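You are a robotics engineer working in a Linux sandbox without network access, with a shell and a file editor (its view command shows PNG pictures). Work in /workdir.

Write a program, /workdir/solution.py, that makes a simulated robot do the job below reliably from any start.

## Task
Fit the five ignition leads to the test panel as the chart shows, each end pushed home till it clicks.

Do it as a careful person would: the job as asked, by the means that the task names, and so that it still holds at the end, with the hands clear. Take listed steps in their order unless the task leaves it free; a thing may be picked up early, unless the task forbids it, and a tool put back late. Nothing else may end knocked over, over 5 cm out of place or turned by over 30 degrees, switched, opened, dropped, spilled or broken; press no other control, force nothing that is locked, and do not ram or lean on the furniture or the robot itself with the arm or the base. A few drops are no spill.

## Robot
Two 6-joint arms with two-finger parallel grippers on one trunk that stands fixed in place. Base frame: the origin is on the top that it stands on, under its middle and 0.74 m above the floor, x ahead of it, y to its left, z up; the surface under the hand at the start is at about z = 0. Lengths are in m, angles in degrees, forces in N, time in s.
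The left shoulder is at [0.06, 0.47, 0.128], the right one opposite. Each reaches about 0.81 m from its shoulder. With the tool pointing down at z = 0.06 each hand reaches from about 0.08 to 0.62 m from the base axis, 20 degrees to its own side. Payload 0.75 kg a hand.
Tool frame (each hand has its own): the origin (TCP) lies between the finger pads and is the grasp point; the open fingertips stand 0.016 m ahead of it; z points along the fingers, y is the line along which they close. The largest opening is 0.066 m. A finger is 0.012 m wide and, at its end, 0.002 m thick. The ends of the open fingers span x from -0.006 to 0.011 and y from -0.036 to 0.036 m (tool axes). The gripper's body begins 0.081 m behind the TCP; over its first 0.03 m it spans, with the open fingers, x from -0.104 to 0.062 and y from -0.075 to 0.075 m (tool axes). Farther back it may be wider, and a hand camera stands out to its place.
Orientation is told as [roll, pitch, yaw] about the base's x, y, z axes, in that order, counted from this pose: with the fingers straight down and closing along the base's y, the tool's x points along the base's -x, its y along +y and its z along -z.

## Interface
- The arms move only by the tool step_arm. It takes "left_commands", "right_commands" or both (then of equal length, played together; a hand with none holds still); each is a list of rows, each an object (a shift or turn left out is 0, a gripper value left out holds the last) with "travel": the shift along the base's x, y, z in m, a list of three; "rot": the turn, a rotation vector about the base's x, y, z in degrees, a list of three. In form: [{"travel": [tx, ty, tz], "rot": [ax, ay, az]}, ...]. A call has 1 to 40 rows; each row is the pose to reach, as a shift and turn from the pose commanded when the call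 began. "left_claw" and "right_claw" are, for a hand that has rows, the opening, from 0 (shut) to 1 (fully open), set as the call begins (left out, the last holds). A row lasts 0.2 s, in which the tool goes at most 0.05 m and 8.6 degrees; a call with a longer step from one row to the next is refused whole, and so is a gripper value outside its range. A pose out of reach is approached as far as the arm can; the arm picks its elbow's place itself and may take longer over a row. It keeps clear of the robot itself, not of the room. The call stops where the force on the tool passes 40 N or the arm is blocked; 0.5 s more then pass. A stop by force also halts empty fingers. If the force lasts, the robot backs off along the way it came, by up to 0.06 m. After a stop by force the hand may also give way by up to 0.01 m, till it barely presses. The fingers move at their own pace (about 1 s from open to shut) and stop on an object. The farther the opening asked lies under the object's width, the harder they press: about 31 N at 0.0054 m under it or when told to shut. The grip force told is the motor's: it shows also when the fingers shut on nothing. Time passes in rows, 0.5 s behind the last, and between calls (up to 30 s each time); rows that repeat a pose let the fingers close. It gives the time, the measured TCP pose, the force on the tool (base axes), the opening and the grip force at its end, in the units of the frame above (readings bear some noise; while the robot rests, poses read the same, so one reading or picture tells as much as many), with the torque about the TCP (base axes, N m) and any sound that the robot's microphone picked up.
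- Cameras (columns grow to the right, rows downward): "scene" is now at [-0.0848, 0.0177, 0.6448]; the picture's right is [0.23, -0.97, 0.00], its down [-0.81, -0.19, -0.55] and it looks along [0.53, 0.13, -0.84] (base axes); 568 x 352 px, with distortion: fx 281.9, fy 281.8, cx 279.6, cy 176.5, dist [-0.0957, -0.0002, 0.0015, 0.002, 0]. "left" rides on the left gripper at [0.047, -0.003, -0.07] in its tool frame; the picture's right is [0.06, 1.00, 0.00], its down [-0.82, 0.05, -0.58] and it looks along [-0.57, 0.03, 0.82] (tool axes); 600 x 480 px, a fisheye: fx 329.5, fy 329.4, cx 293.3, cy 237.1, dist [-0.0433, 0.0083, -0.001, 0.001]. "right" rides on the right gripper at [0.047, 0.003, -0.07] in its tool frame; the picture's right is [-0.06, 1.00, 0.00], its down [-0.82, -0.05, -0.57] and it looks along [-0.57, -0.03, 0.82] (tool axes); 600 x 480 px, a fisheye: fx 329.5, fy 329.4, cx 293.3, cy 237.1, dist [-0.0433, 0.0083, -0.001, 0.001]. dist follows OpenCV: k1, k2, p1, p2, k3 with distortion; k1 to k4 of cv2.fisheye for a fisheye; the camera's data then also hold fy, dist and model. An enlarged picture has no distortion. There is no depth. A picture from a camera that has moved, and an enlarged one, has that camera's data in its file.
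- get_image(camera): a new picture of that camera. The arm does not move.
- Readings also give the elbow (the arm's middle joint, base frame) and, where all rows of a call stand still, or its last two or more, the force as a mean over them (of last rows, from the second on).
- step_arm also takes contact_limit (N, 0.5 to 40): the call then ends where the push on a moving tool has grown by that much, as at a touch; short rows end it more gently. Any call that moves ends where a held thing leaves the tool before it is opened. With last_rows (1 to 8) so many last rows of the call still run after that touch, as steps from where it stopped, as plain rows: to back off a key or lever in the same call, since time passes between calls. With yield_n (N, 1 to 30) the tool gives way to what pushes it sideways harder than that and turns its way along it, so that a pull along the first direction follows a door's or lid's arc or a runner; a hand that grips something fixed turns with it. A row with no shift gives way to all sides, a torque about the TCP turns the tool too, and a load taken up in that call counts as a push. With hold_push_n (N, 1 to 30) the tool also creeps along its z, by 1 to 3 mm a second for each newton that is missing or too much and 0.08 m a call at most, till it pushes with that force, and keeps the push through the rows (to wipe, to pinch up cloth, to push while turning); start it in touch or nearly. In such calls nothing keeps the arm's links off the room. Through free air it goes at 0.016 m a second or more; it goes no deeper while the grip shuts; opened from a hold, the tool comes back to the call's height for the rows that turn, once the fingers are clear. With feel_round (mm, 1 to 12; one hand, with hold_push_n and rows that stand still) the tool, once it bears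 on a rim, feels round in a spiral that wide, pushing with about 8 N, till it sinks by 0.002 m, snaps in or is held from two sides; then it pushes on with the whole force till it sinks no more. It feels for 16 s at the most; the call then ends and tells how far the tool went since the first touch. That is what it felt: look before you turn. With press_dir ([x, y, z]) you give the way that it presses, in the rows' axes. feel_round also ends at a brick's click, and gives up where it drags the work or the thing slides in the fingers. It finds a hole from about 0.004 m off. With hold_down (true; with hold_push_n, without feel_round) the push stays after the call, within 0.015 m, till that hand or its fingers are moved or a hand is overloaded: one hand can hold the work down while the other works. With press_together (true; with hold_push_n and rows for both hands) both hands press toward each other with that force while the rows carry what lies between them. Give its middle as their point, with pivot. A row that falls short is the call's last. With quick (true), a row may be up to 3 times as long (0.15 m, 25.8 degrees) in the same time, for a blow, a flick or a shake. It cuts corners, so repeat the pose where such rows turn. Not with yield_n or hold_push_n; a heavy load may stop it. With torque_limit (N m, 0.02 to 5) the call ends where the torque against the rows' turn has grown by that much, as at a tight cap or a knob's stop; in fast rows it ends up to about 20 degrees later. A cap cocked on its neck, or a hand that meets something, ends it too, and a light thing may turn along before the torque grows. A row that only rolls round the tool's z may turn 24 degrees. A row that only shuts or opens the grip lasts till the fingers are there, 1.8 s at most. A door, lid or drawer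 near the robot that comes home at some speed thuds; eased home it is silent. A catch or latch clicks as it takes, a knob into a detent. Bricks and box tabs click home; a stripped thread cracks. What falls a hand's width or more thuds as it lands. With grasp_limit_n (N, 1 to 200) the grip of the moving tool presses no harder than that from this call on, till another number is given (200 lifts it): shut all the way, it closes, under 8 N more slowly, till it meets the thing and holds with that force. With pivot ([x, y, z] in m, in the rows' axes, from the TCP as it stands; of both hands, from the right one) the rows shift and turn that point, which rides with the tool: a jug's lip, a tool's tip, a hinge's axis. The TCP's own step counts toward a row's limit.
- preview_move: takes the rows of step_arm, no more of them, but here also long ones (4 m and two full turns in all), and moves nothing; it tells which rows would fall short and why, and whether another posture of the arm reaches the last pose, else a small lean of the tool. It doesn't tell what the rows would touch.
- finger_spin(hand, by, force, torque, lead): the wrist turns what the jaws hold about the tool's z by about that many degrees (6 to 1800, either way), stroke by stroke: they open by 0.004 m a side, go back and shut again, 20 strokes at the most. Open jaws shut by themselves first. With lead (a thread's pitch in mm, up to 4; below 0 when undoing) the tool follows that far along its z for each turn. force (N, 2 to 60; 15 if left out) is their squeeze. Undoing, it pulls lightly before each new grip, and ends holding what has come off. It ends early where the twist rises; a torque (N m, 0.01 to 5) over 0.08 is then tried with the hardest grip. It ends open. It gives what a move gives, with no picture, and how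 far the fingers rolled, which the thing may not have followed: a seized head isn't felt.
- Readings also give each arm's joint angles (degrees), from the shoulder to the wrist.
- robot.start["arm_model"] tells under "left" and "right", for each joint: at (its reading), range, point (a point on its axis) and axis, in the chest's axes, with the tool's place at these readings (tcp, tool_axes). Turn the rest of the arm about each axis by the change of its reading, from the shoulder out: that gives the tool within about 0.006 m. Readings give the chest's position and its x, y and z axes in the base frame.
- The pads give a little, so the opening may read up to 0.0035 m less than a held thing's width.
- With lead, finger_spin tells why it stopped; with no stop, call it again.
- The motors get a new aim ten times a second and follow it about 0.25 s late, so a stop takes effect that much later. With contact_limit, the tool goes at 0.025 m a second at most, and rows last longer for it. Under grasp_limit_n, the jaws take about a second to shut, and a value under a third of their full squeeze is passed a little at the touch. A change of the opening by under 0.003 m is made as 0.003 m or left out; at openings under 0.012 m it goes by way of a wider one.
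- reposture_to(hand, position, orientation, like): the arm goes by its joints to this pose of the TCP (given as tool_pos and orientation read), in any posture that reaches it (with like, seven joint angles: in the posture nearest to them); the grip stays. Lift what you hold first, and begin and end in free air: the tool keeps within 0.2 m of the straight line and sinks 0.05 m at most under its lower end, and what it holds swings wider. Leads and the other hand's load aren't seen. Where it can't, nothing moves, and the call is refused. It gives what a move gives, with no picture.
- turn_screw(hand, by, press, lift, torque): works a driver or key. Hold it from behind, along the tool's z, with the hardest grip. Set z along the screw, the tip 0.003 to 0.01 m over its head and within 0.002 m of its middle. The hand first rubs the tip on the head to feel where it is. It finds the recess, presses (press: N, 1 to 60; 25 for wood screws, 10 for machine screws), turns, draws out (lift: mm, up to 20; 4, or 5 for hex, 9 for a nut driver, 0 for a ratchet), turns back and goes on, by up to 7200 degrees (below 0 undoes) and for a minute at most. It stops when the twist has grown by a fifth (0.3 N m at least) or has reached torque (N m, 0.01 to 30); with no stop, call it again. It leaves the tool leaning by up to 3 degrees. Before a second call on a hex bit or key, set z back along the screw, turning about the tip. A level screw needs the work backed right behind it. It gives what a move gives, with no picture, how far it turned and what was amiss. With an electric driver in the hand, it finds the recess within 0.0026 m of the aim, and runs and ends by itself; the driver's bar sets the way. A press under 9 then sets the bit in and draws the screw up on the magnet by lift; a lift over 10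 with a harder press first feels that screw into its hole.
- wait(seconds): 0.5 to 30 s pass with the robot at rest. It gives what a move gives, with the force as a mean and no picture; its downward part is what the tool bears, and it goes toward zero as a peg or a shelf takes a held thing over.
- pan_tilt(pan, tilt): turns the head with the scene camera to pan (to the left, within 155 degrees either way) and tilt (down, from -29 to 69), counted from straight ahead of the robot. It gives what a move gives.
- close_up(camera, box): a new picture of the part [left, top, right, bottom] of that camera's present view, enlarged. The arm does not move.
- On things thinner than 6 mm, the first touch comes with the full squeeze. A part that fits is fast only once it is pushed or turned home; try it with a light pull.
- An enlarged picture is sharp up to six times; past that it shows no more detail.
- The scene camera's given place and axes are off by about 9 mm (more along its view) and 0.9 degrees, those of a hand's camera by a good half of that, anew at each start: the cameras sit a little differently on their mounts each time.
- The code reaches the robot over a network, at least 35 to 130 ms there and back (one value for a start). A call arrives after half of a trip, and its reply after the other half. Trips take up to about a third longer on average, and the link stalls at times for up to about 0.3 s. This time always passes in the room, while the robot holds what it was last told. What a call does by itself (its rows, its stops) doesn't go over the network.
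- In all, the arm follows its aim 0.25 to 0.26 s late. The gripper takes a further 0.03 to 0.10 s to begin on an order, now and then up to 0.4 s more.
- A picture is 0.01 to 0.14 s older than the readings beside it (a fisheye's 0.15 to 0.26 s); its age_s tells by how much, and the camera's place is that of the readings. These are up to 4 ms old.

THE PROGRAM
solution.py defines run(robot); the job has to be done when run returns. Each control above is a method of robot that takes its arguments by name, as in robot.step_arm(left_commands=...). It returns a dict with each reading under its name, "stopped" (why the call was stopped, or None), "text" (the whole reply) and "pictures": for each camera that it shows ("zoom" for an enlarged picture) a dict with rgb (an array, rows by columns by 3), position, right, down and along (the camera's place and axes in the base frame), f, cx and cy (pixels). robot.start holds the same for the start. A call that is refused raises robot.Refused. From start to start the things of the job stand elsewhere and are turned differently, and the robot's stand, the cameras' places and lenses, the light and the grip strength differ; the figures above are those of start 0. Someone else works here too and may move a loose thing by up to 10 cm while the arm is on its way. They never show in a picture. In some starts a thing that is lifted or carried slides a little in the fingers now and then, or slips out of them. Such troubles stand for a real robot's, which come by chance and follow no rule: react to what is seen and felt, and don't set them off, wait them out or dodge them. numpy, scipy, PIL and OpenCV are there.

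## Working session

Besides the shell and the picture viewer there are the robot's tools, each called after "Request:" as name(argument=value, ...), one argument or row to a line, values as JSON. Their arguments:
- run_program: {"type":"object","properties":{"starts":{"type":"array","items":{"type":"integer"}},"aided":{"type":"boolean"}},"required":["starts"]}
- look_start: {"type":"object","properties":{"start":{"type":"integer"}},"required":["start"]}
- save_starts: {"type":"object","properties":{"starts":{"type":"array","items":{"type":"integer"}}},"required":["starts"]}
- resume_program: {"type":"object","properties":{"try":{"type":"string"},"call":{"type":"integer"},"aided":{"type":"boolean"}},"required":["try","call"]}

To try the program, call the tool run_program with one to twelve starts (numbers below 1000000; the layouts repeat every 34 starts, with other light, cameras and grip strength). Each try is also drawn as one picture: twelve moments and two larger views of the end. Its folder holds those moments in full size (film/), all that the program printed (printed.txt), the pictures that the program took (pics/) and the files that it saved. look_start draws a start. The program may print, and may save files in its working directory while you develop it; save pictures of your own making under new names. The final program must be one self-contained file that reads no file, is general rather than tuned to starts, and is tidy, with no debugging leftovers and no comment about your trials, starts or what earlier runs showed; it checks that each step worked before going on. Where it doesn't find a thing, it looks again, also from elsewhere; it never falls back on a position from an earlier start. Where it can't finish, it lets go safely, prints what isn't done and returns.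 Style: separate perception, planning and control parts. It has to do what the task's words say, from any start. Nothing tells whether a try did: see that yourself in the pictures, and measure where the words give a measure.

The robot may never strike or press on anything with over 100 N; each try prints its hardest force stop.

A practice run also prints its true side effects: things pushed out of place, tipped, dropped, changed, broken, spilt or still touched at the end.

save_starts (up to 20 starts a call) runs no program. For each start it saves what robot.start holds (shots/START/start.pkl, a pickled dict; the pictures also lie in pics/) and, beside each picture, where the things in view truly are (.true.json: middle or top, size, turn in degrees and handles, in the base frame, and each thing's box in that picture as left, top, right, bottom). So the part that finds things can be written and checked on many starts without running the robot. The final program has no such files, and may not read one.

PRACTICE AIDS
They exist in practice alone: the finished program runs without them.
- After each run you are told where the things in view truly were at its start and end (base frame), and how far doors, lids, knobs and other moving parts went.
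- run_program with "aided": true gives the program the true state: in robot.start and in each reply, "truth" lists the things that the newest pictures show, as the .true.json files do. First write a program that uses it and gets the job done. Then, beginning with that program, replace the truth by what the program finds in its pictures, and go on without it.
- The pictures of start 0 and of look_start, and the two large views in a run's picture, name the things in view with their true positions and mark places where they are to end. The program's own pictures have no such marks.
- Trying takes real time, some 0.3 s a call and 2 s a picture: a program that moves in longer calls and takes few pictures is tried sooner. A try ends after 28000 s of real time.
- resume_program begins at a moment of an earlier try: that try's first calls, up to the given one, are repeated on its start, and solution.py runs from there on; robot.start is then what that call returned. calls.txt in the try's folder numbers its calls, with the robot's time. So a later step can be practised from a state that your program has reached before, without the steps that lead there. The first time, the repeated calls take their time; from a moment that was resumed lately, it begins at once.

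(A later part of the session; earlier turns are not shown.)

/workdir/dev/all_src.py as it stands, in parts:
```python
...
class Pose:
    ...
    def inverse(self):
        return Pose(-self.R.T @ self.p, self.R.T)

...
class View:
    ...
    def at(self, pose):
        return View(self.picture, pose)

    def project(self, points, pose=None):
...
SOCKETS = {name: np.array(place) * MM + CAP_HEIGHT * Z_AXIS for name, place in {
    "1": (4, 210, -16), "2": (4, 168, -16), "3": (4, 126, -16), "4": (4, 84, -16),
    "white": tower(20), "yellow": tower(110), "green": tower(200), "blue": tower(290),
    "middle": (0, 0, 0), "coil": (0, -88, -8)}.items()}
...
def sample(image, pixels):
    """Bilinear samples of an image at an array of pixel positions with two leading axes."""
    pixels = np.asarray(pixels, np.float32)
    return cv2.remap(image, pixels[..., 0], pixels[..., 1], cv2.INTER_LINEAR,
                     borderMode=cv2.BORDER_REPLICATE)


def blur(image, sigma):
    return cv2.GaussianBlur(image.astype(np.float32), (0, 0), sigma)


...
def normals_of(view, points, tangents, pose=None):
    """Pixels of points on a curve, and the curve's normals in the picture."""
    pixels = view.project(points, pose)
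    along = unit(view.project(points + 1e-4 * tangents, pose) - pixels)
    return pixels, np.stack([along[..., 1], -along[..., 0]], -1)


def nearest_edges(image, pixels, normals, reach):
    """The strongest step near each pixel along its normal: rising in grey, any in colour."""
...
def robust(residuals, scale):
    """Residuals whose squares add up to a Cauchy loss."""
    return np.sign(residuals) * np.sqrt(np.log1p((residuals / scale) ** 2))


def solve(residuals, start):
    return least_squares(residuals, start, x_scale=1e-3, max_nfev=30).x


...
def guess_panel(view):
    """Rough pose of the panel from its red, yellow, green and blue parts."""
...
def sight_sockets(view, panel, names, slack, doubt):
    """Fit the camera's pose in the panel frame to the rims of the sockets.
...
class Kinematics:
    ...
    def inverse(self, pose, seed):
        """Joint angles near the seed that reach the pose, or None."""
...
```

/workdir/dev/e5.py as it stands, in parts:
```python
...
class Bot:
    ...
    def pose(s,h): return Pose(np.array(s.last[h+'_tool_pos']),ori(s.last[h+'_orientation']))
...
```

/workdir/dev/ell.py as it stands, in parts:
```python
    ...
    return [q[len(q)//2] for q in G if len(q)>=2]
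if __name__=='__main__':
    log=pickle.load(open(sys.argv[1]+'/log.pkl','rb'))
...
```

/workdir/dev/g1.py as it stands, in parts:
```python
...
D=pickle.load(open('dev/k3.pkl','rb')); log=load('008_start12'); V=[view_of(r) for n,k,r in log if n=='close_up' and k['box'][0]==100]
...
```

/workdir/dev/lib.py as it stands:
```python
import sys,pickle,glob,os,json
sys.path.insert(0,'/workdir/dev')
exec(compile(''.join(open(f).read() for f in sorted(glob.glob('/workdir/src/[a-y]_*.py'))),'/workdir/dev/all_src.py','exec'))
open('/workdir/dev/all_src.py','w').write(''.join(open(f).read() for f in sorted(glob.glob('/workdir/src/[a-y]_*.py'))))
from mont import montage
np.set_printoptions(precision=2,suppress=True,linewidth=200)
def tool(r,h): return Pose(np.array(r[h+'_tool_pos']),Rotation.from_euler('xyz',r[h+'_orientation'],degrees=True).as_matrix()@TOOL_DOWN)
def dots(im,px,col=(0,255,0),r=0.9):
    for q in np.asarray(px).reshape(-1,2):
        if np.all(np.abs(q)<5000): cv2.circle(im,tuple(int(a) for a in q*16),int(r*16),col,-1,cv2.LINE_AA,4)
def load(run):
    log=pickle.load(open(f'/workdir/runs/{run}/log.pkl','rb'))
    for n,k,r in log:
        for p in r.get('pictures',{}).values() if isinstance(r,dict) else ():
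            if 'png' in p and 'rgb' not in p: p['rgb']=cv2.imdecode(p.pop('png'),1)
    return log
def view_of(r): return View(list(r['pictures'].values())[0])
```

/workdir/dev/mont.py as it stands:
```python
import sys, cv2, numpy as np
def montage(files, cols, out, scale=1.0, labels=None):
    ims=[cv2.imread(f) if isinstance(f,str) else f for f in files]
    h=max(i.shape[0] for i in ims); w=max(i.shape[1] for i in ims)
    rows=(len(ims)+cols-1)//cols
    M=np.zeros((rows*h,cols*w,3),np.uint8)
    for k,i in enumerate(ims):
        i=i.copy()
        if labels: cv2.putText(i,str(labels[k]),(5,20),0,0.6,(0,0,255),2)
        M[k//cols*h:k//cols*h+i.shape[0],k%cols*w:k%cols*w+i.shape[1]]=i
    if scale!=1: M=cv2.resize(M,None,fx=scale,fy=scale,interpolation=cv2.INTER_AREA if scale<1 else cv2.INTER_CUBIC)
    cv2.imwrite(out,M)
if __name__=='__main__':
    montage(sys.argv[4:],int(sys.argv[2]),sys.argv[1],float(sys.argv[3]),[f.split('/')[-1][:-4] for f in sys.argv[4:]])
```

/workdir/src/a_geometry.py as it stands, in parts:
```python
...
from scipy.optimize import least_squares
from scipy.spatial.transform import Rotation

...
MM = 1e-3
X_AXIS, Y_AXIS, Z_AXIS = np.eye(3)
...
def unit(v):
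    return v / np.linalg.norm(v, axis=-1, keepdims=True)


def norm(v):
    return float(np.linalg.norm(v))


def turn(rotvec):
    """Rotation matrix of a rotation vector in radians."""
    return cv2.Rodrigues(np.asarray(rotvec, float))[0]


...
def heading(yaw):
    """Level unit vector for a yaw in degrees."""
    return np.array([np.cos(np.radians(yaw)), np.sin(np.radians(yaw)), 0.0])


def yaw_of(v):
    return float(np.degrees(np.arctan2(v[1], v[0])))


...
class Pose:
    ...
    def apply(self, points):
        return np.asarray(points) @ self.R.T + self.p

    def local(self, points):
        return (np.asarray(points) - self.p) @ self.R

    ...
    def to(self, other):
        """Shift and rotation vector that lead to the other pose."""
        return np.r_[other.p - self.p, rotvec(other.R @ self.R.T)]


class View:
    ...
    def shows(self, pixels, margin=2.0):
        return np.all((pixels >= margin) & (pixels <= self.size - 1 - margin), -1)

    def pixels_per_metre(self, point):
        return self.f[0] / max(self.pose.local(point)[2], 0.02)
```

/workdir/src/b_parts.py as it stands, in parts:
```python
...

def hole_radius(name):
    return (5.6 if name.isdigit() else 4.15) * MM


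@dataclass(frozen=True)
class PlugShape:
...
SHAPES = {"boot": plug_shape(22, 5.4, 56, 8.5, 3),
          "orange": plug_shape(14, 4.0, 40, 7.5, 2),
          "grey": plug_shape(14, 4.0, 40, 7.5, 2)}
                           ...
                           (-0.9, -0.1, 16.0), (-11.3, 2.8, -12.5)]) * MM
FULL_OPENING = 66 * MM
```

View /workdir/view/m1.png

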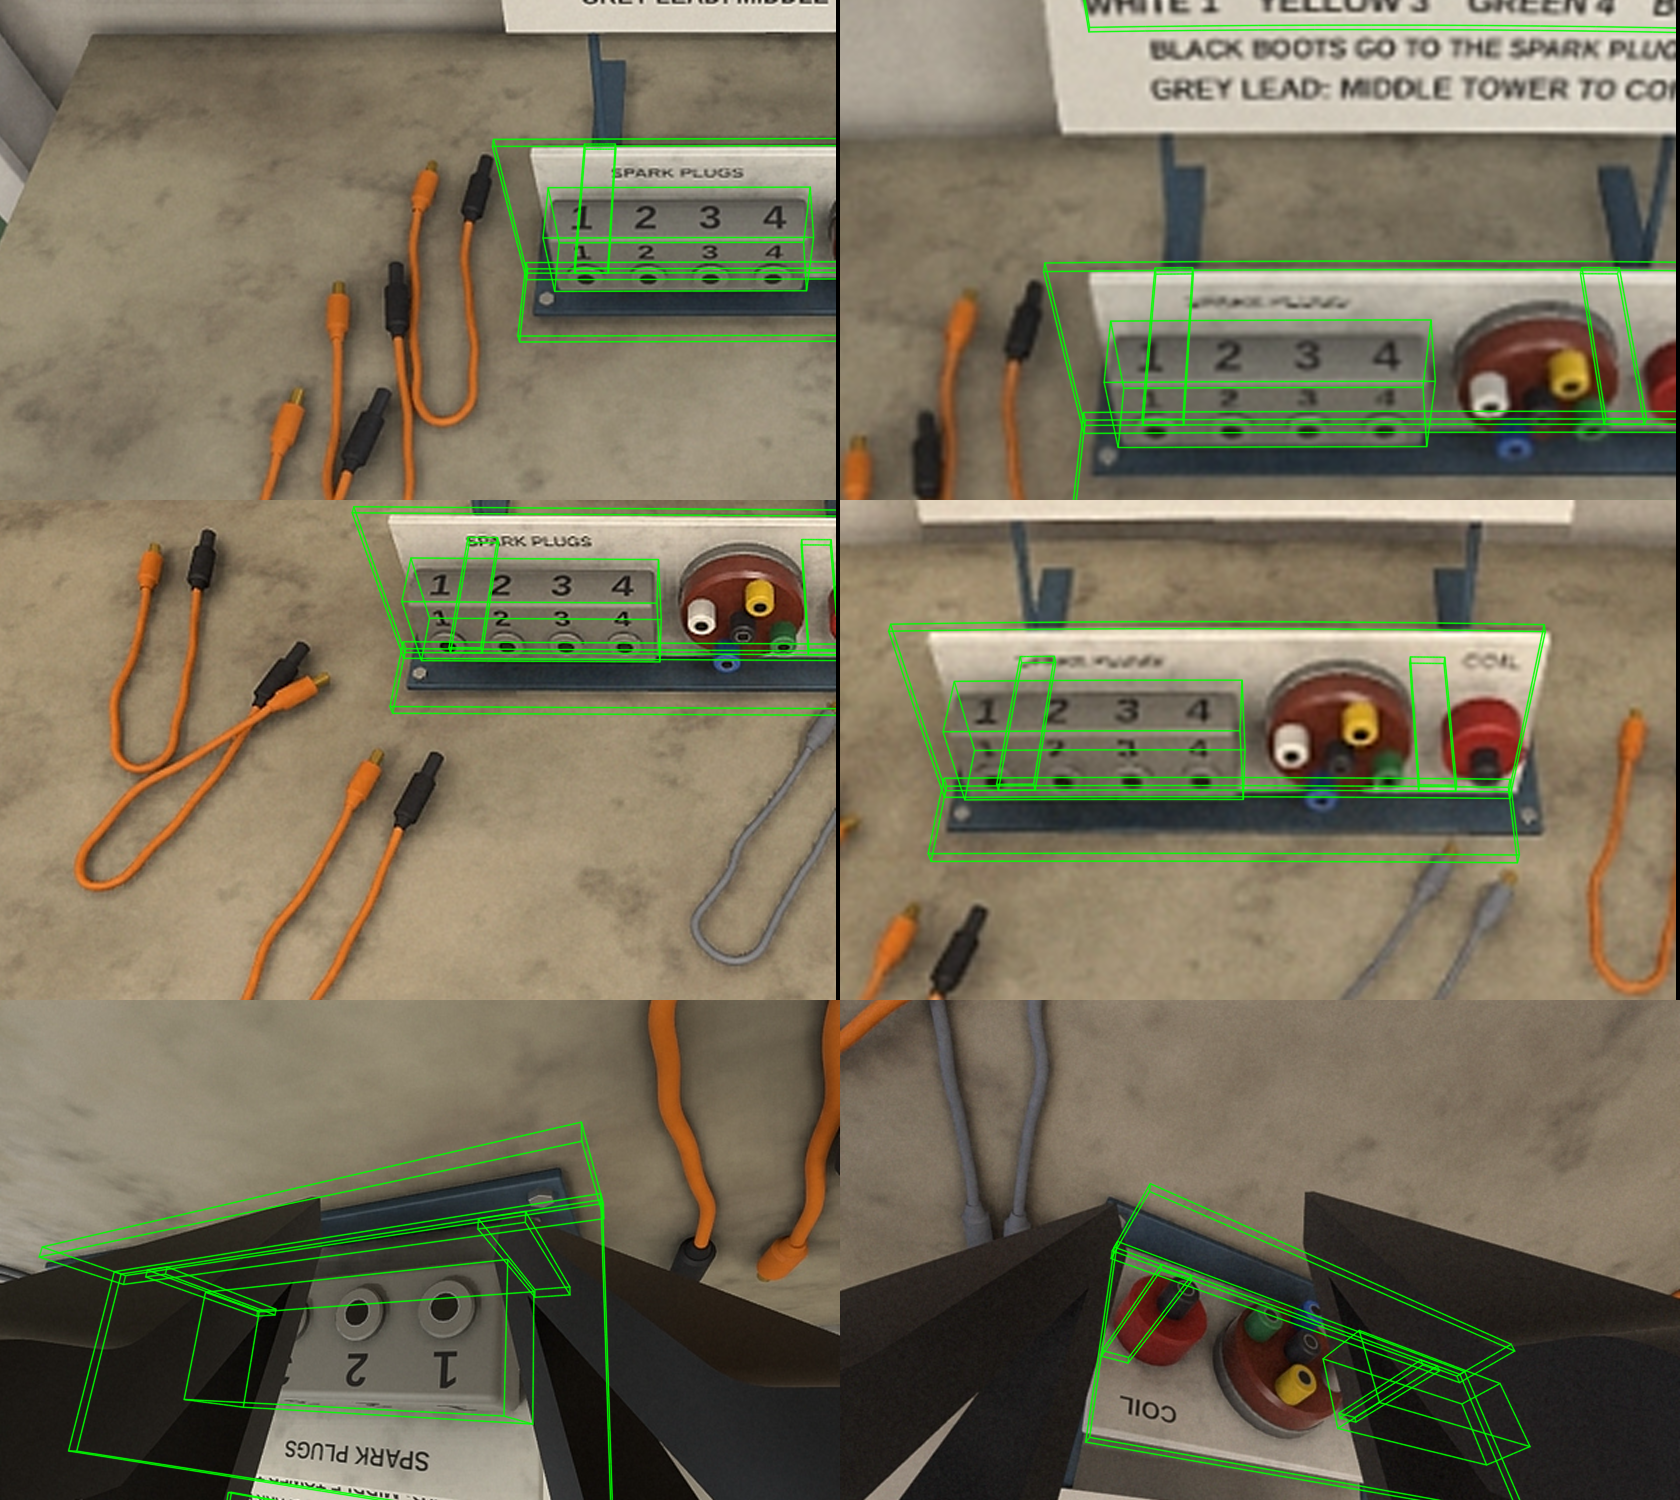

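```bash
cd /workdir && cat >> dev/g1.py <<'E'
cams={}
for run,t in(('008_start12','a'),('008_start15','b')):
    log=load(run); v=view_of(log[3][2]); panel=guess_panel(v); z=view_of(log[4][2])
    o=sight_sockets(z,panel,list(SOCKETS),0.025,(0.01,0.02)); C=o[0]@z.pose.inverse(); w=view_of(log[5][2])
    cams[t+'t']=w.at(C@w.pose); cams[t+'p']=v.at(C@v.pose)
cams['h6']=V[6].at(Pose(*D[12]['rows'][6]['cam'])); cams['h16']=V[16].at(Pose(*D[12]['rows'][16]['cam']))
def px(c,x,y):
    x%=840; y%=500
    return {'t':((x+300)/2,y/2),'p':((x+650)/4,(y+200)/4)}.get(c[1],(x/1.4,(y+250)/1.4))
def tri(name,obs,lines=(),z=None):
    def f(p):
        r=[cams[c].project(p[:3])-px(c,x,y) for c,x,y in obs]+[cams[c].project(np.array([p[0],p[3+i],p[2]]))-px(c,x,y) for i,(c,x,y) in enumerate(lines)]
        return np.r_[np.concatenate(r),0 if z is None else (p[2]-z)*1e4]
    s=least_squares(f,[0.05,0.1,0.05]+[0.05]*len(lines)); print(name,s.x[:3]*1000,s.fun.round(1))
tri('chart BL',[('at',505,32),('ap',1062,133),('bp',921,523)],[('h16',1125,1487),('h16',1360,1500+0-1)][:1])
tri('chart BR',[('bp',1572,523)],[('h16',1125,1487)])
tri('plate FL',[('at',535,312),('ap',1093,470),('bt',405,687),('bp',945,830),('h6',560,1170)])
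tri('plate FR',[('bp',1542,830),('h16',1110,1200)])
tri('board TL',[('at',532,152),('ap',1090,277),('bt',390,520),('bp',930,637)],[('h16',1300,1470)])
tri('board TR',[('bp',1550,635),('h16',1090,1435)])
tri('foot L',[('at',625,61),('ap',1204,168),('bp',1074,569)],z=0.005)
tri('foot R',[('ap',1598,170),('bp',1435,570)],z=0.005)
tri('bench far left',[('at',92,34)],z=0)
tri('plate back right',[('bp',1533,735)],z=0.005)
E
python dev/g1.py
```

```text
chart BL [186.38 273.77 115.98] [ 0.1 -0.1 -0.6  0.1  0.4  0.2 -0.   0.1  0. ]
chart BR [ 191.15 -156.    114.11] [ 0. -0. -0.  0.  0.]
plate FL [ 14.37 253.31   6.64] [-0.3  0.7 -0.1  1.   1.3 -0.   0.7 -0.1  0.5  0.4  0. ]
plate FR [  13.05 -133.93    8.11] [ 0.   0.4 -0.   0.1  0. ]
board TL [ 44.18 237.7  144.58] [ 0.2  0.3  0.2  0.2 -0.3 -0.7 -0.1 -0.3  0.  -0.2  0. ]
board TR [  41.2  -118.05  148.27] [-0.1  0.2 -0.   0.   0. ]
foot L [274.96 198.15   5.  ] [ 0.1 -0.   0.1 -0.3 -0.2  0.4  0. ]
foot R [273.99 -79.72   5.  ] [ 0.1 -0.5 -0.1  0.6  0. ]
bench far left [315.28 669.52  -0.  ] [ 0.  0. -0.]
plate back right [ 102.27 -137.67    5.  ] [0. 0. 0.]
```

```bash
cd /workdir && cat dev/e4.py; python dev/mont.py view/m2.png 3 1.0 $(ls runs/007_start0/pics/*_scene.png | tail -n +2) ; ls runs/007_start0/pics/*.png | wc -l; python - <<'E'
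import sys; sys.path.insert(0,'/workdir/dev')
import pickle, numpy as np
log=pickle.load(open('runs/006_start0/log.pkl','rb'))
for i,(n,k,r) in enumerate(log):
    if n=='get_image' and k['camera']=='scene':
        print(i,[(t['name'][:6],t['centre'],t.get('yaw'),t.get('tilt')) for t in r['truth'] if t['name'].endswith(('plug','boot')) and -0.1<t['centre'][1]<0.33])
E
```

```text
def run(robot):
    b=Bot(robot); b.truth=robot.start['truth']; T0=b.truth
    for h,c,yaw in(('left',[0.359,0.239,0.0085],1),('left',[0.358,0.281,0.0075],1),('right',[0.346,-0.175,0.0075],-5)):
        c=np.array(c)
        for dy,pit in((0,-30),(60 if h=='right' else -60,20)):
            R=toolR(yaw+dy,pit)
            cam=R@[0.047,0,-0.07]; al=R@[-0.57,0,0.82]; dn=R@[-0.82,0,-0.58]
            d=al-0.35*dn; d/=np.linalg.norm(d)
            p=c-0.135*d-cam
            print(p)
            b.goto(h,p+[0,0,0.05],R); b.goto(h,p,R,hold=2)
            b.call('close_up',camera=h,box=[193,25,393,225])
        b.goto(h,[0.28,0.42*(1 if h=='left' else -1),0.25],toolR(0,0)) if c[1]!=0.239 else None
    # finger pictures against a plain background at several openings
    for h in('left','right'):
        for o in(1,0.55,0.2):
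            b.step(h,[0,0,0],claw=o); b.call('close_up',camera=h,box=[110,100,490,400])
    b.save()
15
14 [('orange', [0.3, 0.136, 0.008], -52.0, 90), ('spark ', [0.326, 0.103, 0.009], -52.0, 90), ('orange', [0.354, 0.285, 0.069], -88.0, 88), ('spark ', [0.359, 0.236, 0.008], -91.0, 90)]
16 [('orange', [0.3, 0.136, 0.008], -52.0, 90), ('spark ', [0.326, 0.103, 0.009], -52.0, 90), ('orange', [0.367, 0.201, 0.282], -90.0, 89), ('spark ', [0.352, 0.211, 0.024], -154.0, 43)]
18 [('orange', [0.3, 0.136, 0.008], -52.0, 90), ('spark ', [0.326, 0.103, 0.009], -52.0, 90), ('orange', [0.373, 0.198, 0.445], -93.0, 108), ('spark ', [0.246, 0.153, 0.101], 117.0, 14)]
21 [('orange', [0.3, 0.136, 0.008], -52.0, 90), ('spark ', [0.326, 0.103, 0.009], -52.0, 90), ('orange', [0.367, 0.1, 0.286], -91.0, 89), ('spark ', [0.264, 0.115, 0.036], -136.0, 23)]
26 [('orange', [0.3, 0.136, 0.008], -51.0, 90), ('spark ', [0.326, 0.103, 0.009], -52.0, 90), ('orange', [0.364, -0.07, 0.104], -91.0, 88), ('spark ', [0.259, 0.084, 0.014], -7.0, 86)]
33 [('orange', [0.301, 0.136, 0.008], -53.0, 90), ('spark ', [0.326, 0.103, 0.009], -52.0, 90), ('orange', [0.233, 0.114, 0.008], -68.0, 90), ('spark ', [0.248, 0.085, 0.011], -62.0, 86)]
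45 [('orange', [0.299, 0.138, 0.007], -53.0, 90), ('spark ', [0.324, 0.108, 0.067], -52.0, 90), ('orange', [0.233, 0.114, 0.008], -68.0, 90), ('spark ', [0.247, 0.086, 0.011], -62.0, 85)]
47 [('orange', [0.279, 0.245, 0.021], -18.0, 22), ('spark ', [0.367, 0.197, 0.279], -91.0, 89), ('orange', [0.222, 0.138, 0.009], 118.0, 93), ('spark ', [0.208, 0.168, 0.009], 114.0, 91)]
49 [('orange', [0.291, 0.257, 0.135], 17.0, 21), ('spark ', [0.373, 0.198, 0.45], -94.0, 109), ('orange', [0.222, 0.138, 0.009], 118.0, 93), ('spark ', [0.208, 0.168, 0.009], 114.0, 91)]
52 [('orange', [0.274, 0.142, 0.021], -7.0, 20), ('spark ', [0.367, 0.1, 0.294], -92.0, 91), ('orange', [0.222, 0.138, 0.009], 118.0, 93), ('spark ', [0.208, 0.168, 0.009], 114.0, 91)]
57 [('orange', [0.329, 0.187, 0.007], -43.0, 89), ('spark ', [0.395, 0.047, 0.062], -91.0, 92), ('orange', [0.222, 0.138, 0.009], 118.0, 93), ('spark ', [0.208, 0.168, 0.009], 114.0, 91)]
64 [('orange', [0.326, 0.187, 0.008], -68.0, 90), ('spark ', [0.307, 0.212, 0.009], -46.0, 85), ('orange', [0.207, 0.163, 0.007], 128.0, 90), ('spark ', [0.202, 0.178, 0.009], 120.0, 92)]Traceback (most recent call last):
  File "/workdir/dev/mont.py", line 14, in <module>
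    montage(sys.argv[4:],int(sys.argv[2]),sys.argv[1],float(sys.argv[3]),[f.split('/')[-1][:-4] for f in sys.argv[4:]])
    ~~~~~~~^^^^^^^^^^^^^^^^^^^^^^^^^^^^^^^^^^^^^^^^^^^^^^^^^^^^^^^^^^^^^^^^^^^^^^^^^^^^^^^^^^^^^^^^^^^^^^^^^^^^^^^^^^^^
  File "/workdir/dev/mont.py", line 4, in montage
    h=max(i.shape[0] for i in ims); w=max(i.shape[1] for i in ims)
ValueError: max() iterable argument is empty
```

```bash
cd /workdir && python - <<'E'
s=open('src/b_parts.py').read()
s=s.replace('''def hole_radius(name):''','''# Solid parts of the panel and of what stands round it: x, y and z from and to.
PANEL_BOXES = np.array([
    (13, 103, -135, 254, 0, 7),         # foot plate
    (4, 44, 60, 236, 42, 97),           # block with the spark plugs
    (0, 44, -45, 45, 35, 125),          # distributor cap
    (0, 44, -112, -64, 48, 96),         # coil
    (42, 50, -119, 238, 0, 147),        # board
    (100, 275, 196, 224, 0, 120),       # legs of the chart
    (100, 275, -106, -78, 0, 120),
    (186, 275, -156, 274, 113, 600),    # chart
    (312, 500, -900, 900, 0, 900),      # wall
]).reshape(-1, 3, 2) * MM
BENCH_SIDES = -500 * MM, 660 * MM


def hole_radius(name):''')
s=s.replace('''FULL_OPENING = 66 * MM
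''','''FULL_OPENING = 66 * MM
CABLE_LENGTH = 360 * MM


def finger_corners(opening, z):
    """Corners of the two fingers' cross-sections at a tool-frame z."""
    back = 16 * MM - z
    x = -0.9 * MM - min(0.365 * back, 18 * MM), 9.1 * MM + min(0.186 * back, 10 * MM)
    y = opening / 2, opening / 2 + 1.5 * MM + min(0.46 * back, 22 * MM)
    return np.array([[(a, side * b, z) for a in x for b in y] for side in (-1, 1)])


@dataclass(frozen=True)
class Plug:
    """One end of a lead: its tip, and the direction in which that points."""
    kind: str
    tip: np.ndarray
    axis: np.ndarray

    @property
    def shape(self):
        return SHAPES[self.kind]

    @property
    def middle(self):
        return self.at((self.shape.nose + self.shape.shoulder) / 2)

    @property
    def rear(self):
        return self.at(self.shape.length)

    def at(self, depth):
        return self.tip - depth * self.axis

    def seen_from(self, frame):
        return self.carried_by(frame.inverse())

    def carried_by(self, frame):
        return Plug(self.kind, frame.apply(self.tip), frame.R @ self.axis)

    def moved(self, shift, spin):
        """Shifted, and turned about the middle of its body."""
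        R = turn(spin)
        return Plug(self.kind, self.middle + shift + R @ (self.tip - self.middle), R @ self.axis)
''')
open('src/b_parts.py','w').write(s)
E
cat > src/d_leads.py <<'E'
# ======================================================================================
# Perception: plugs and cables
# ======================================================================================

CABLE_OF = {"boot": "orange", "orange": "orange", "grey": "grey"}
NOSE_OF = {"boot": "boot", "orange": "brass", "grey": "brass"}


def ramp(x, low, high):
    return np.clip((x - low) / (high - low), 0, 1)


def bench_colour(pixels):
    """The commonest colour among the lighter of these pixels."""
    pixels = pixels.reshape(-1, 3)[::7]
    light = pixels.sum(1)
    return np.median(pixels[light > 0.55 * np.percentile(light, 80)], 0)


def materials(rgb, bench):
    """Soft masks of what the leads are made of, by colour relative to the bench."""
    r, g, b = np.moveaxis(np.log((rgb + 4) / (bench + 4)).astype(np.float32), -1, 0)
    red, yellow, light = r - g, g - b, (r + g + b) / 3
    warm, paint = ramp(red + yellow, 0.3, 0.7), ramp(-red, 0.17, 0.25)
    return {"orange": warm * ramp(red, 0.22, 0.4),
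            "brass": ramp(yellow, 0.18, 0.36) * ramp(yellow - 2 * red, -0.08, 0.08),
            "boot": ramp(-light, 0.55, 0.9) * (1 - warm) * (1 - paint),
            "grey": ramp(-red - yellow, 0.11, 0.23) * (1 - paint) * ramp(light, -0.9, -0.65)}


def fill_hulls(mask, view, solids):
    """Paint the picture of each solid, given by its corners, into the mask."""
    for corners in solids:
        pixels = np.clip(view.project(np.reshape(corners, (-1, 3))), -8000, 8000)
        cv2.fillConvexPoly(mask, cv2.convexHull(np.round(pixels * 16).astype(np.int32)), 1, shift=4)
    return mask


def blank(view):
    return np.zeros(view.size[::-1], np.uint8)


def finger_mask(view, tool, opening):
    corners = np.stack([finger_corners(opening, z) for z in (16 * MM, -32 * MM)], 1)
    return fill_hulls(blank(view), view, tool.apply(corners))


class Silhouette:
    """Points on the outline of a plug in one picture, with their outward normals there."""

    def __init__(self, view, plug, hidden):
        depths, radii = plug.shape.profile.T
        eye = view.pose.p - plug.tip
        eye_depth = -eye @ plug.axis
        toward = eye + eye_depth * plug.axis
        distance = norm(toward)
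        toward = toward / distance

        def surface(depth, radius, angle):
            depth, radius, angle = (a[:, None] for a in np.broadcast_arrays(depth, radius, angle))
            return plug.at(depth) + radius * (np.cos(angle) * toward + np.sin(angle) * np.cross(plug.axis, toward))

        circle = np.linspace(-np.pi, np.pi, 40, endpoint=False)
        rings = [surface(depth, radius, circle) for depth, radius in zip(depths, radii)]
        self.mask = fill_hulls(blank(view), view, zip(rings, rings[1:]))
        points, tangents, places = [], [], []
        for k in range(len(depths) - 2):
            points.append(rings[k])
            tangents.append(unit(np.cross(plug.axis, rings[k] - plug.at(depths[k]))))
            places.append(np.full(len(circle), depths[k]))
            length = depths[k + 1] - depths[k]
            slope = (radii[k + 1] - radii[k]) / max(length, 1e-9)
            graze = (radii[k] - slope * (depths[k] - eye_depth)) / distance
            if length > 1.5 * MM and abs(graze) < 1:
                along = np.arange(0.5 * MM, length, MM)
                for angle in (np.arccos(graze), -np.arccos(graze)):
                    line = surface(depths[k] + along, radii[k] + slope * along, angle)
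                    points.append(line)
                    tangents.append(np.tile(unit(line[-1] - line[0]), (len(line), 1)))
                    places.append(depths[k] + along)
        points, places = np.concatenate(points), np.concatenate(places)
        pixels, normals = normals_of(view, points, np.concatenate(tangents))
        ahead, behind = sample(self.mask.astype(np.float32), [pixels + 1.8 * normals, pixels - 1.8 * normals])
        normals[ahead > behind] *= -1
        keep = (np.minimum(ahead, behind) < 0.15) & (np.maximum(ahead, behind) > 0.85) & view.shows(pixels, 4)
        keep &= ~sample(hidden, [pixels, pixels + 4 * normals]).any(0)
        self.points, self.normals, self.on_nose = points[keep], normals[keep], places[keep] < plug.shape.nose
        self.pivot = plug.middle

    def moved(self, shift, spin):
        return (self.points - self.pivot) @ turn(spin).T + self.pivot + shift


def search_plug(view, masks, hidden, plug, shifts, spins, bias=0.0):
    """The shifted and turned plug whose outline best encloses its own colour, and how well."""
    outline = Silhouette(view, plug, np.zeros_like(hidden))
    if len(outline.points) < 30:
        return plug, 0.0
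    gap = 1.2 * MM * view.pixels_per_metre(plug.middle)
    body, nose = (blur(masks[name] * (1 - hidden), gap / 2) for name in (plug.kind, NOSE_OF[plug.kind]))
    sideways = unit(np.diff(view.project([plug.tip, plug.rear]), axis=0)[0])
    weights = 1 + 2 * np.abs(outline.normals @ sideways)
    scores = []
    for spin in spins:
        pixels = view.project(outline.moved(0.0, spin)[None] + shifts[:, None])
        inner, outer = pixels - gap * outline.normals, pixels + gap * outline.normals
        contrast = np.where(outline.on_nose, sample(nose, inner) - sample(nose, outer),
                            sample(body, inner) - sample(body, outer))
        scores.append(contrast @ weights / weights.sum() - bias * np.linalg.norm(shifts, axis=1))
    i, j = np.unravel_index(np.argmax(scores), np.shape(scores))
    return plug.moved(shifts[j], spins[i]), scores[i][j]


def refine_plug(view, hidden, plug, doubts):
    """Fit the plug to the edges; doubts(plug) weighs in what else is known. Also gives the share that fits."""
    image = blur(view.rgb, 0.6)
    scale = view.pixels_per_metre(plug.middle) * MM
    share = 0.0
    for reach in (1.2, 0.8, 0.5, 0.3):
        reach = max(round(2 * reach * scale) / 2, 2)
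        outline = Silhouette(view, plug, hidden)
        if len(outline.points) < 30:
            return plug, 0.0
        edges, strength = nearest_edges(image, view.project(outline.points), outline.normals, reach)

        def misses(x):
            return np.sum((view.project(outline.moved(x[:3], x[3:])) - edges) * outline.normals, 1)

        x = solve(lambda x: np.r_[robust(misses(x), reach / 4) * np.minimum(strength / 15, 1),
                                  doubts(plug.moved(x[:3], x[3:])), x[3:] @ plug.axis * 100], np.zeros(6))
        share = float(np.mean((np.abs(misses(x)) < 0.8) & (strength > 5)))
        plug = plug.moved(x[:3], x[3:])
    return plug, share


def grid(*spans):
    """All sums of steps along some directions; each span is (direction, half width, step)."""
    lines = [np.arange(-round(half / step), round(half / step) + 1)[:, None] * step * direction
             for direction, half, step in spans]
    return np.array([sum(steps) for steps in itertools.product(*lines)])


def view_materials(view, hidden):
    rgb = blur(view.rgb, 0.8)
    return materials(rgb, bench_colour(rgb[hidden == 0]))


def find_lying_plug(view, hidden, guess, slack):
    """The plug near the guess, from a hand camera above it, or None."""
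    masks = view_materials(view, hidden)
    across = unit(np.cross(Z_AXIS, guess.axis))
    plug, _ = search_plug(view, masks, hidden, guess, grid((guess.axis, slack, 2 * MM), (across, slack, 2 * MM)),
                          grid((Z_AXIS, 0.3, 0.1)), bias=0.12 / slack)
    sight = unit(plug.middle - view.pose.p)
    plug, score = search_plug(view, masks, hidden, plug,
                              grid((plug.axis, 2 * MM, MM), (across, MM, MM), (sight, 12 * MM, 3 * MM)),
                              grid((Z_AXIS, 0.05, 0.05), (across, 0.12, 0.12)))
    plug, share = refine_plug(view, hidden, plug, lambda p: [p.axis[2] / 0.05])
    return plug if score > 0.3 and share > 0.55 else None


def find_held_plug(view, hidden, guess):
    """The plug between the fingers, all in the tool frame, or None."""
    masks = view_materials(view, hidden)
    plug, _ = search_plug(view, masks, hidden, guess, grid((X_AXIS, 12 * MM, 1.5 * MM), (Z_AXIS, 9 * MM, 1.5 * MM)),
                          grid((Y_AXIS, 0.36, 0.09)), bias=3)
    plug, score = search_plug(view, masks, hidden, plug,
                              grid((X_AXIS, 1.5 * MM, 0.75 * MM), (Y_AXIS, 0.5 * MM, 0.5 * MM), (Z_AXIS, 3 * MM, MM)),
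                              grid((Y_AXIS, 0.09, 0.045), (np.cross(plug.axis, Y_AXIS), 0.03, 0.03)))
    plug, share = refine_plug(view, hidden, plug, lambda p: [p.middle[1] / (0.3 * MM), p.axis[1] / 0.01])
    return plug if score > 0.25 and share > 0.6 else None


class BenchMap:
    """The bench from above at the height of the plugs, with a soft mask for each material."""

    LEVEL, CELL = 7 * MM, MM
    LOW, HIGH = np.array([-0.06, -0.62]), np.array([0.68, 0.68])

    def __init__(self, views, solids):
        x, y = np.meshgrid(*(np.arange(a, b, self.CELL) for a, b in zip(self.LOW, self.HIGH)), indexing="ij")
        places = np.stack([x, y, 0 * x + self.LEVEL], -1).astype(np.float32)
        self.seen = np.zeros(x.shape, bool)
        self.masks = {name: np.zeros(x.shape, np.float32) for name in ("orange", "brass", "boot", "grey")}
        for view in views:
            pixels = view.project(places)
            fresh = view.shows(pixels) & ~self.seen & (sample(fill_hulls(blank(view), view, solids), pixels) == 0)
            if fresh.sum() < 1000:
                continue
            rgb = sample(blur(view.rgb, 0.6), pixels)[fresh]
            for name, mask in materials(rgb, bench_colour(rgb)).items():
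                self.masks[name][fresh] = mask
            self.seen |= fresh
        self.masks["unseen"] = 1 - self.seen.astype(np.float32)
        taken = sum(self.masks[name] for name in ("orange", "boot", "grey")) > 0.6
        taken = cv2.morphologyEx(taken.astype(np.uint8), cv2.MORPH_OPEN, np.ones((3, 3), np.uint8))
        self.masks["room"] = cv2.distanceTransform(1 - taken, cv2.DIST_L2, 3) * self.CELL

    def cells(self, points):
        return ((np.asarray(points)[..., :2] - self.LOW) / self.CELL)[..., ::-1]

    def at(self, name, points):
        """A mask's values under an array of points."""
        cells = self.cells(points)
        count = cells.size // 2
        rows = np.resize(cells, (count // 1024 + 1, 1024, 2))
        return sample(self.masks[name], rows).ravel()[:count].reshape(cells.shape[:-1])

    def plug_scores(self, kind, middles, yaws):
        """How much a plug of this kind at each middle and yaw looks like what the map shows."""
        s = SHAPES[kind]
        along = np.c_[np.cos(yaws), np.sin(yaws)]
        across = along[:, ::-1] * [-1, 1]

        def share(name, first, last, *sides):
            back = np.linspace(first, last, 4) - (s.nose + s.shoulder) / 2
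            offsets = np.stack([side * across - d * along for d in back for side in sides], 1)
            return self.at(name, middles[:, None, None] + offsets[None]).mean(-1)

        nose_name, wide = NOSE_OF[kind], s.radius + 5 * MM
        body = share(kind, s.nose + 4 * MM, s.shoulder - 2 * MM, -5 * MM, 0, 5 * MM)
        nose = share(nose_name, 2 * MM, s.nose - 5 * MM, 0)
        tail = np.minimum(share(kind, s.shoulder, s.length - 2 * MM, 0),
                          share(CABLE_OF[kind], s.length + 3 * MM, s.length + 12 * MM, 0) + 0.3)
        flanks = share(kind, s.nose + 2 * MM, s.shoulder - 2 * MM, -wide, wide)
        waist = share(kind, s.shoulder + 7 * MM, s.length + 8 * MM, -8 * MM, 8 * MM)
        beyond = (share(nose_name, -9 * MM, -4 * MM, 0) + share(kind, 0, 6 * MM, -wide + 3 * MM, wide - 3 * MM)) / 2
        return body * (0.25 + 0.4 * nose + 0.35 * tail) - 0.25 * flanks - 0.2 * waist - 0.3 * beyond

    def plugs(self):
        found = []
        for kind in SHAPES:
            thick = cv2.erode((self.masks[kind] > 0.4).astype(np.uint8), np.ones((7, 7), np.uint8))
            middles = np.argwhere(thick[::2, ::2]) * 2 * self.CELL + self.LOW
            coarse = np.radians(np.arange(0, 360, 10))
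            if not len(middles):
                continue
            middles = middles[::len(middles) // 4000 + 1]
            scores = self.plug_scores(kind, middles, coarse)
            while scores.max() > 0.45:
                i, j = np.unravel_index(scores.argmax(), scores.shape)
                near = middles[i] + grid((X_AXIS[:2], 2 * MM, MM), (Y_AXIS[:2], 2 * MM, MM))
                yaws = coarse[j] + np.radians(np.arange(-10, 11, 2))
                fine = self.plug_scores(kind, near, yaws)
                weights = np.exp((fine - fine.max()) / 0.02)
                middle = np.r_[weights.sum(1) @ near / weights.sum(), SHAPES[kind].radius]
                axis = heading(np.degrees(weights.sum(0) @ yaws / weights.sum()))
                plug = Plug(kind, middle + axis * (SHAPES[kind].nose + SHAPES[kind].shoulder) / 2, axis)
                if fine.max() > 0.55:
                    found.append((fine.max(), plug))
                offset = middles - middle[:2]
                scores[(np.abs(offset @ axis[:2]) < 30 * MM) & (np.abs(offset @ [-axis[1], axis[0]]) < 10 * MM)] = 0
        return [plug for _, plug in sorted(found, key=lambda pair: -pair[0])]

    def follow(self, plug, length):
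        """Likely courses of the cable that leaves a plug: per step their ends, directions, costs and parents."""
        step, bends = 5 * MM, np.radians([0, -7, 7, -15, 15, -27, 27])
        places, yaws, costs = plug.rear[None, :2], np.radians([yaw_of(-plug.axis)]), np.zeros(1)
        levels = [(places, yaws, costs, np.zeros(1, int))]
        while len(levels) * step < length:
            parents = np.repeat(np.arange(len(yaws)), len(bends))
            bend = np.tile(bends, len(yaws))
            yaws = yaws[parents] + bend
            along = np.c_[np.cos(yaws), np.sin(yaws)]
            places = places[parents] + step * along
            side = 1.5 * MM * along[:, ::-1] * [-1, 1]
            probes = np.stack([places + side, places - side, places - along * step / 2])
            cover = sum(self.at(name, probes) for name in {"boot", "grey", "orange", "unseen"})
            support = np.maximum(self.at(CABLE_OF[plug.kind], probes), 0.75 * np.minimum(cover, 1))
            costs = costs[parents] + (1 - support.mean(0)) + 1.5 * bend ** 2
            order = np.argsort(costs)
            keys = np.c_[np.round(places / (2.5 * MM)), np.round(yaws / 0.2)][order] @ [1e7, 1e3, 1]
            keep = order[np.sort(np.unique(keys, return_index=True)[1])[:900]]
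            places, yaws, costs = places[keep], yaws[keep], costs[keep]
            levels.append((places, yaws, costs, parents[keep]))
        return levels

    @staticmethod
    def course(levels, level, index):
        points = []
        for places, _, _, parents in levels[level::-1]:
            points.append(places[index])
            index = parents[index]
        return np.array(points[::-1])

    def leads(self, plugs):
        """Pair plugs by the cables between them, surest first."""
        half = round(CABLE_LENGTH / 2 / (5 * MM))
        traces = [self.follow(plug, CABLE_LENGTH / 2 + 45 * MM) for plug in plugs]
        options = []
        for (i, a), (j, b) in itertools.combinations(enumerate(plugs), 2):
            if {a.kind, b.kind} not in ({"boot", "orange"}, {"grey"}) or norm(a.rear - b.rear) > CABLE_LENGTH:
                continue
            places, yaws, costs, _ = traces[i][half]
            best = None
            for level in range(half - 12, half + 8):
                others, other_yaws, other_costs, _ = traces[j][level]
                total = (costs[:, None] + other_costs + (cdist(places, others) / (4 * MM)) ** 2
                         + 6 * (1 + np.cos(yaws[:, None] - other_yaws)) + ((level - half) / 5) ** 2)
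                m, n = np.unravel_index(total.argmin(), total.shape)
                if best is None or total[m, n] < best[0]:
                    best = total[m, n], m, level, n
            cost, m, level, n = best
            cable = np.r_[self.course(traces[i], half, m), self.course(traces[j], level, n)[-2::-1]]
            options.append(Lead((a, b), cable, cost))
        leads = []
        for lead in sorted(options, key=lambda lead: lead.cost):
            if lead.cost < 22 and not any(end is taken for end in lead.ends for other in leads for taken in other.ends):
                leads.append(lead)
        return leads


@dataclass(frozen=True)
class Lead:
    ends: tuple
    cable: np.ndarray
    cost: float


E
git mv 2>/dev/null; mv src/f_kinematics.py src/e_kinematics.py
sed -i 's/^from scipy.spatial.transform import Rotation/from scipy.spatial.distance import cdist\nfrom scipy.spatial.transform import Rotation/' src/a_geometry.py
sed -i 's/@dataclass(frozen=True)/@dataclass(frozen=True, eq=False)/' src/*.py
cat > dev/t3.py <<'E'
import sys; sys.path.insert(0,'/workdir/dev')
from lib import *
import time
def draw_map(M,plugs,leads):
    im=np.clip(np.stack([M.masks['grey']+0.3*M.masks['unseen'],0.5*M.masks['orange']+M.masks['brass']+0.5*M.masks['boot'],M.masks['orange']+0.5*M.masks['boot']],-1)*160,0,255).astype(np.uint8)
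    for k,l in enumerate(leads): cv2.polylines(im,[(M.cells(l.cable)*16).astype(np.int32)],False,[(255,255,0),(0,255,0),(255,0,255),(255,255,255),(0,255,255)][k%5],1,cv2.LINE_AA,4)
    for p in plugs: cv2.arrowedLine(im,tuple(M.cells(p.rear).astype(int)),tuple(M.cells(p.tip).astype(int)),(255,255,255),1,cv2.LINE_AA)
    return np.ascontiguousarray(im[::-1,::-1])
def boxes(panel): return [panel.apply(list(itertools.product(*b))) for b in PANEL_BOXES[:5]]
if __name__=='__main__':
  ims=[]
  for run in sorted(glob.glob('/workdir/runs/010*')+glob.glob('/workdir/runs/008*')):
    run=os.path.basename(run); log=load(run); P=[r for n,k,r in log[1:] if r.get('pictures')]
    v,z,L,R=[view_of(r) for r in P[:4]]; panel=guess_panel(v)
    o=sight_sockets(z,panel,list(SOCKETS),0.03,(0.01,0.02)); rel=z.pose@o[0].inverse()
    t=time.time(); M=BenchMap([L,R],boxes(rel)); t1=time.time(); plugs=[p for p in M.plugs() if BENCH_SIDES[0]<panel.local(p.tip)[1]<BENCH_SIDES[1]]; t2=time.time(); leads=M.leads(plugs); t3=time.time()
    T=[t for t in log[0][2]['truth'] if t['name'].endswith(('plug','boot'))]
    C=np.array([t['centre'] for t in T]); idx={id(p):np.linalg.norm(C-p.middle,axis=1).argmin() for p in plugs}
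    print(run,len(plugs),[(idx[id(l.ends[0])]//2==idx[id(l.ends[1])]//2,round(l.cost,1),len(l.cable)*5) for l in leads],'%.1f %.1f %.1f'%(t1-t,t2-t1,t3-t2))
    im=draw_map(M,plugs,leads)[30:730,60:1200]; cv2.putText(im,run,(5,20),0,0.7,(255,255,255))
    if len(plugs)!=10 or len(leads)!=5: ims.append(im)
  montage(ims[:9],3,'view/m1.png',0.58)
E
python dev/t3.py | sed 's/np.True_/T/g;s/np.False_/F/g;s/np.float64//g'
```

```text
008_start12 12 [(T, (2.7), 380), (T, (2.7), 385), (T, (2.9), 385), (T, (4.7), 355), (T, (12.3), 370), (T, (19.8), 375)] 0.4 0.4 9.2
008_start15 12 [(T, (3.1), 390), (T, (3.3), 390), (T, (3.6), 395), (T, (5.4), 400), (T, (6.5), 400)] 0.3 0.4 6.5
008_start2 10 [(T, (2.7), 350), (T, (2.9), 365), (T, (4.9), 340)] 0.2 0.4 5.6
008_start26 11 [(T, (2.3), 380), (T, (2.9), 390), (T, (3.0), 385), (T, (3.1), 385), (T, (5.0), 400)] 0.3 0.4 5.6
008_start27 12 [(T, (2.3), 375), (T, (2.4), 380), (T, (2.5), 360), (T, (2.9), 375), (T, (3.8), 385)] 0.2 0.3 8.1
008_start29 11 [(T, (2.2), 385), (T, (2.3), 380), (T, (3.0), 385), (T, (5.5), 400), (T, (10.3), 370)] 0.3 0.8 8.3
010_start1 11 [(T, (2.8), 375), (T, (3.6), 380), (T, (4.0), 385), (T, (7.6), 380), (T, (9.1), 390)] 0.3 0.4 6.5
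010_start10 9 [(T, (2.4), 385), (T, (3.4), 395), (T, (4.4), 390), (T, (4.7), 370)] 0.2 0.5 4.4
010_start14 12 [(T, (2.8), 365), (T, (3.0), 390), (T, (4.5), 385), (T, (4.6), 395), (T, (5.1), 400)] 0.3 0.4 5.0
010_start18 12 [(T, (2.9), 385), (T, (3.7), 390), (T, (5.1), 400), (T, (5.5), 390), (T, (19.5), 400)] 0.3 0.4 5.4
010_start20 12 [(T, (3.0), 370), (T, (3.8), 390), (T, (4.0), 395), (T, (4.2), 390), (T, (7.6), 400)] 0.3 0.5 5.1
010_start21 10 [(T, (2.7), 380), (T, (2.8), 375), (T, (3.1), 380), (T, (5.2), 380), (T, (9.5), 395)] 0.3 0.4 4.6
010_start23 12 [(T, (2.0), 365), (T, (2.3), 360), (T, (2.8), 375), (T, (2.9), 370), (T, (19.2), 385)] 0.3 0.5 4.8
010_start24 11 [(T, (2.4), 370), (T, (2.7), 375), (T, (3.2), 370), (T, (3.5), 385), (T, (11.7), 390)] 0.3 0.4 5.4
010_start25 12 [(T, (3.1), 385), (T, (3.7), 395), (T, (5.6), 365), (T, (5.9), 395)] 0.3 0.4 5.9
010_start4 11 [(T, (2.7), 385), (T, (3.4), 395), (T, (3.7), 390), (T, (4.0), 395), (T, (6.6), 400)] 0.3 0.5 4.9
010_start5 11 [(T, (3.5), 395), (T, (4.1), 385), (T, (4.7), 395), (T, (5.4), 340), (T, (9.1), 400)] 0.3 0.6 5.9
010_start6 10 [(T, (2.7), 380), (T, (3.4), 390), (T, (3.5), 395), (T, (5.2), 395), (T, (14.3), 400)] 0.3 0.3 4.8
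```

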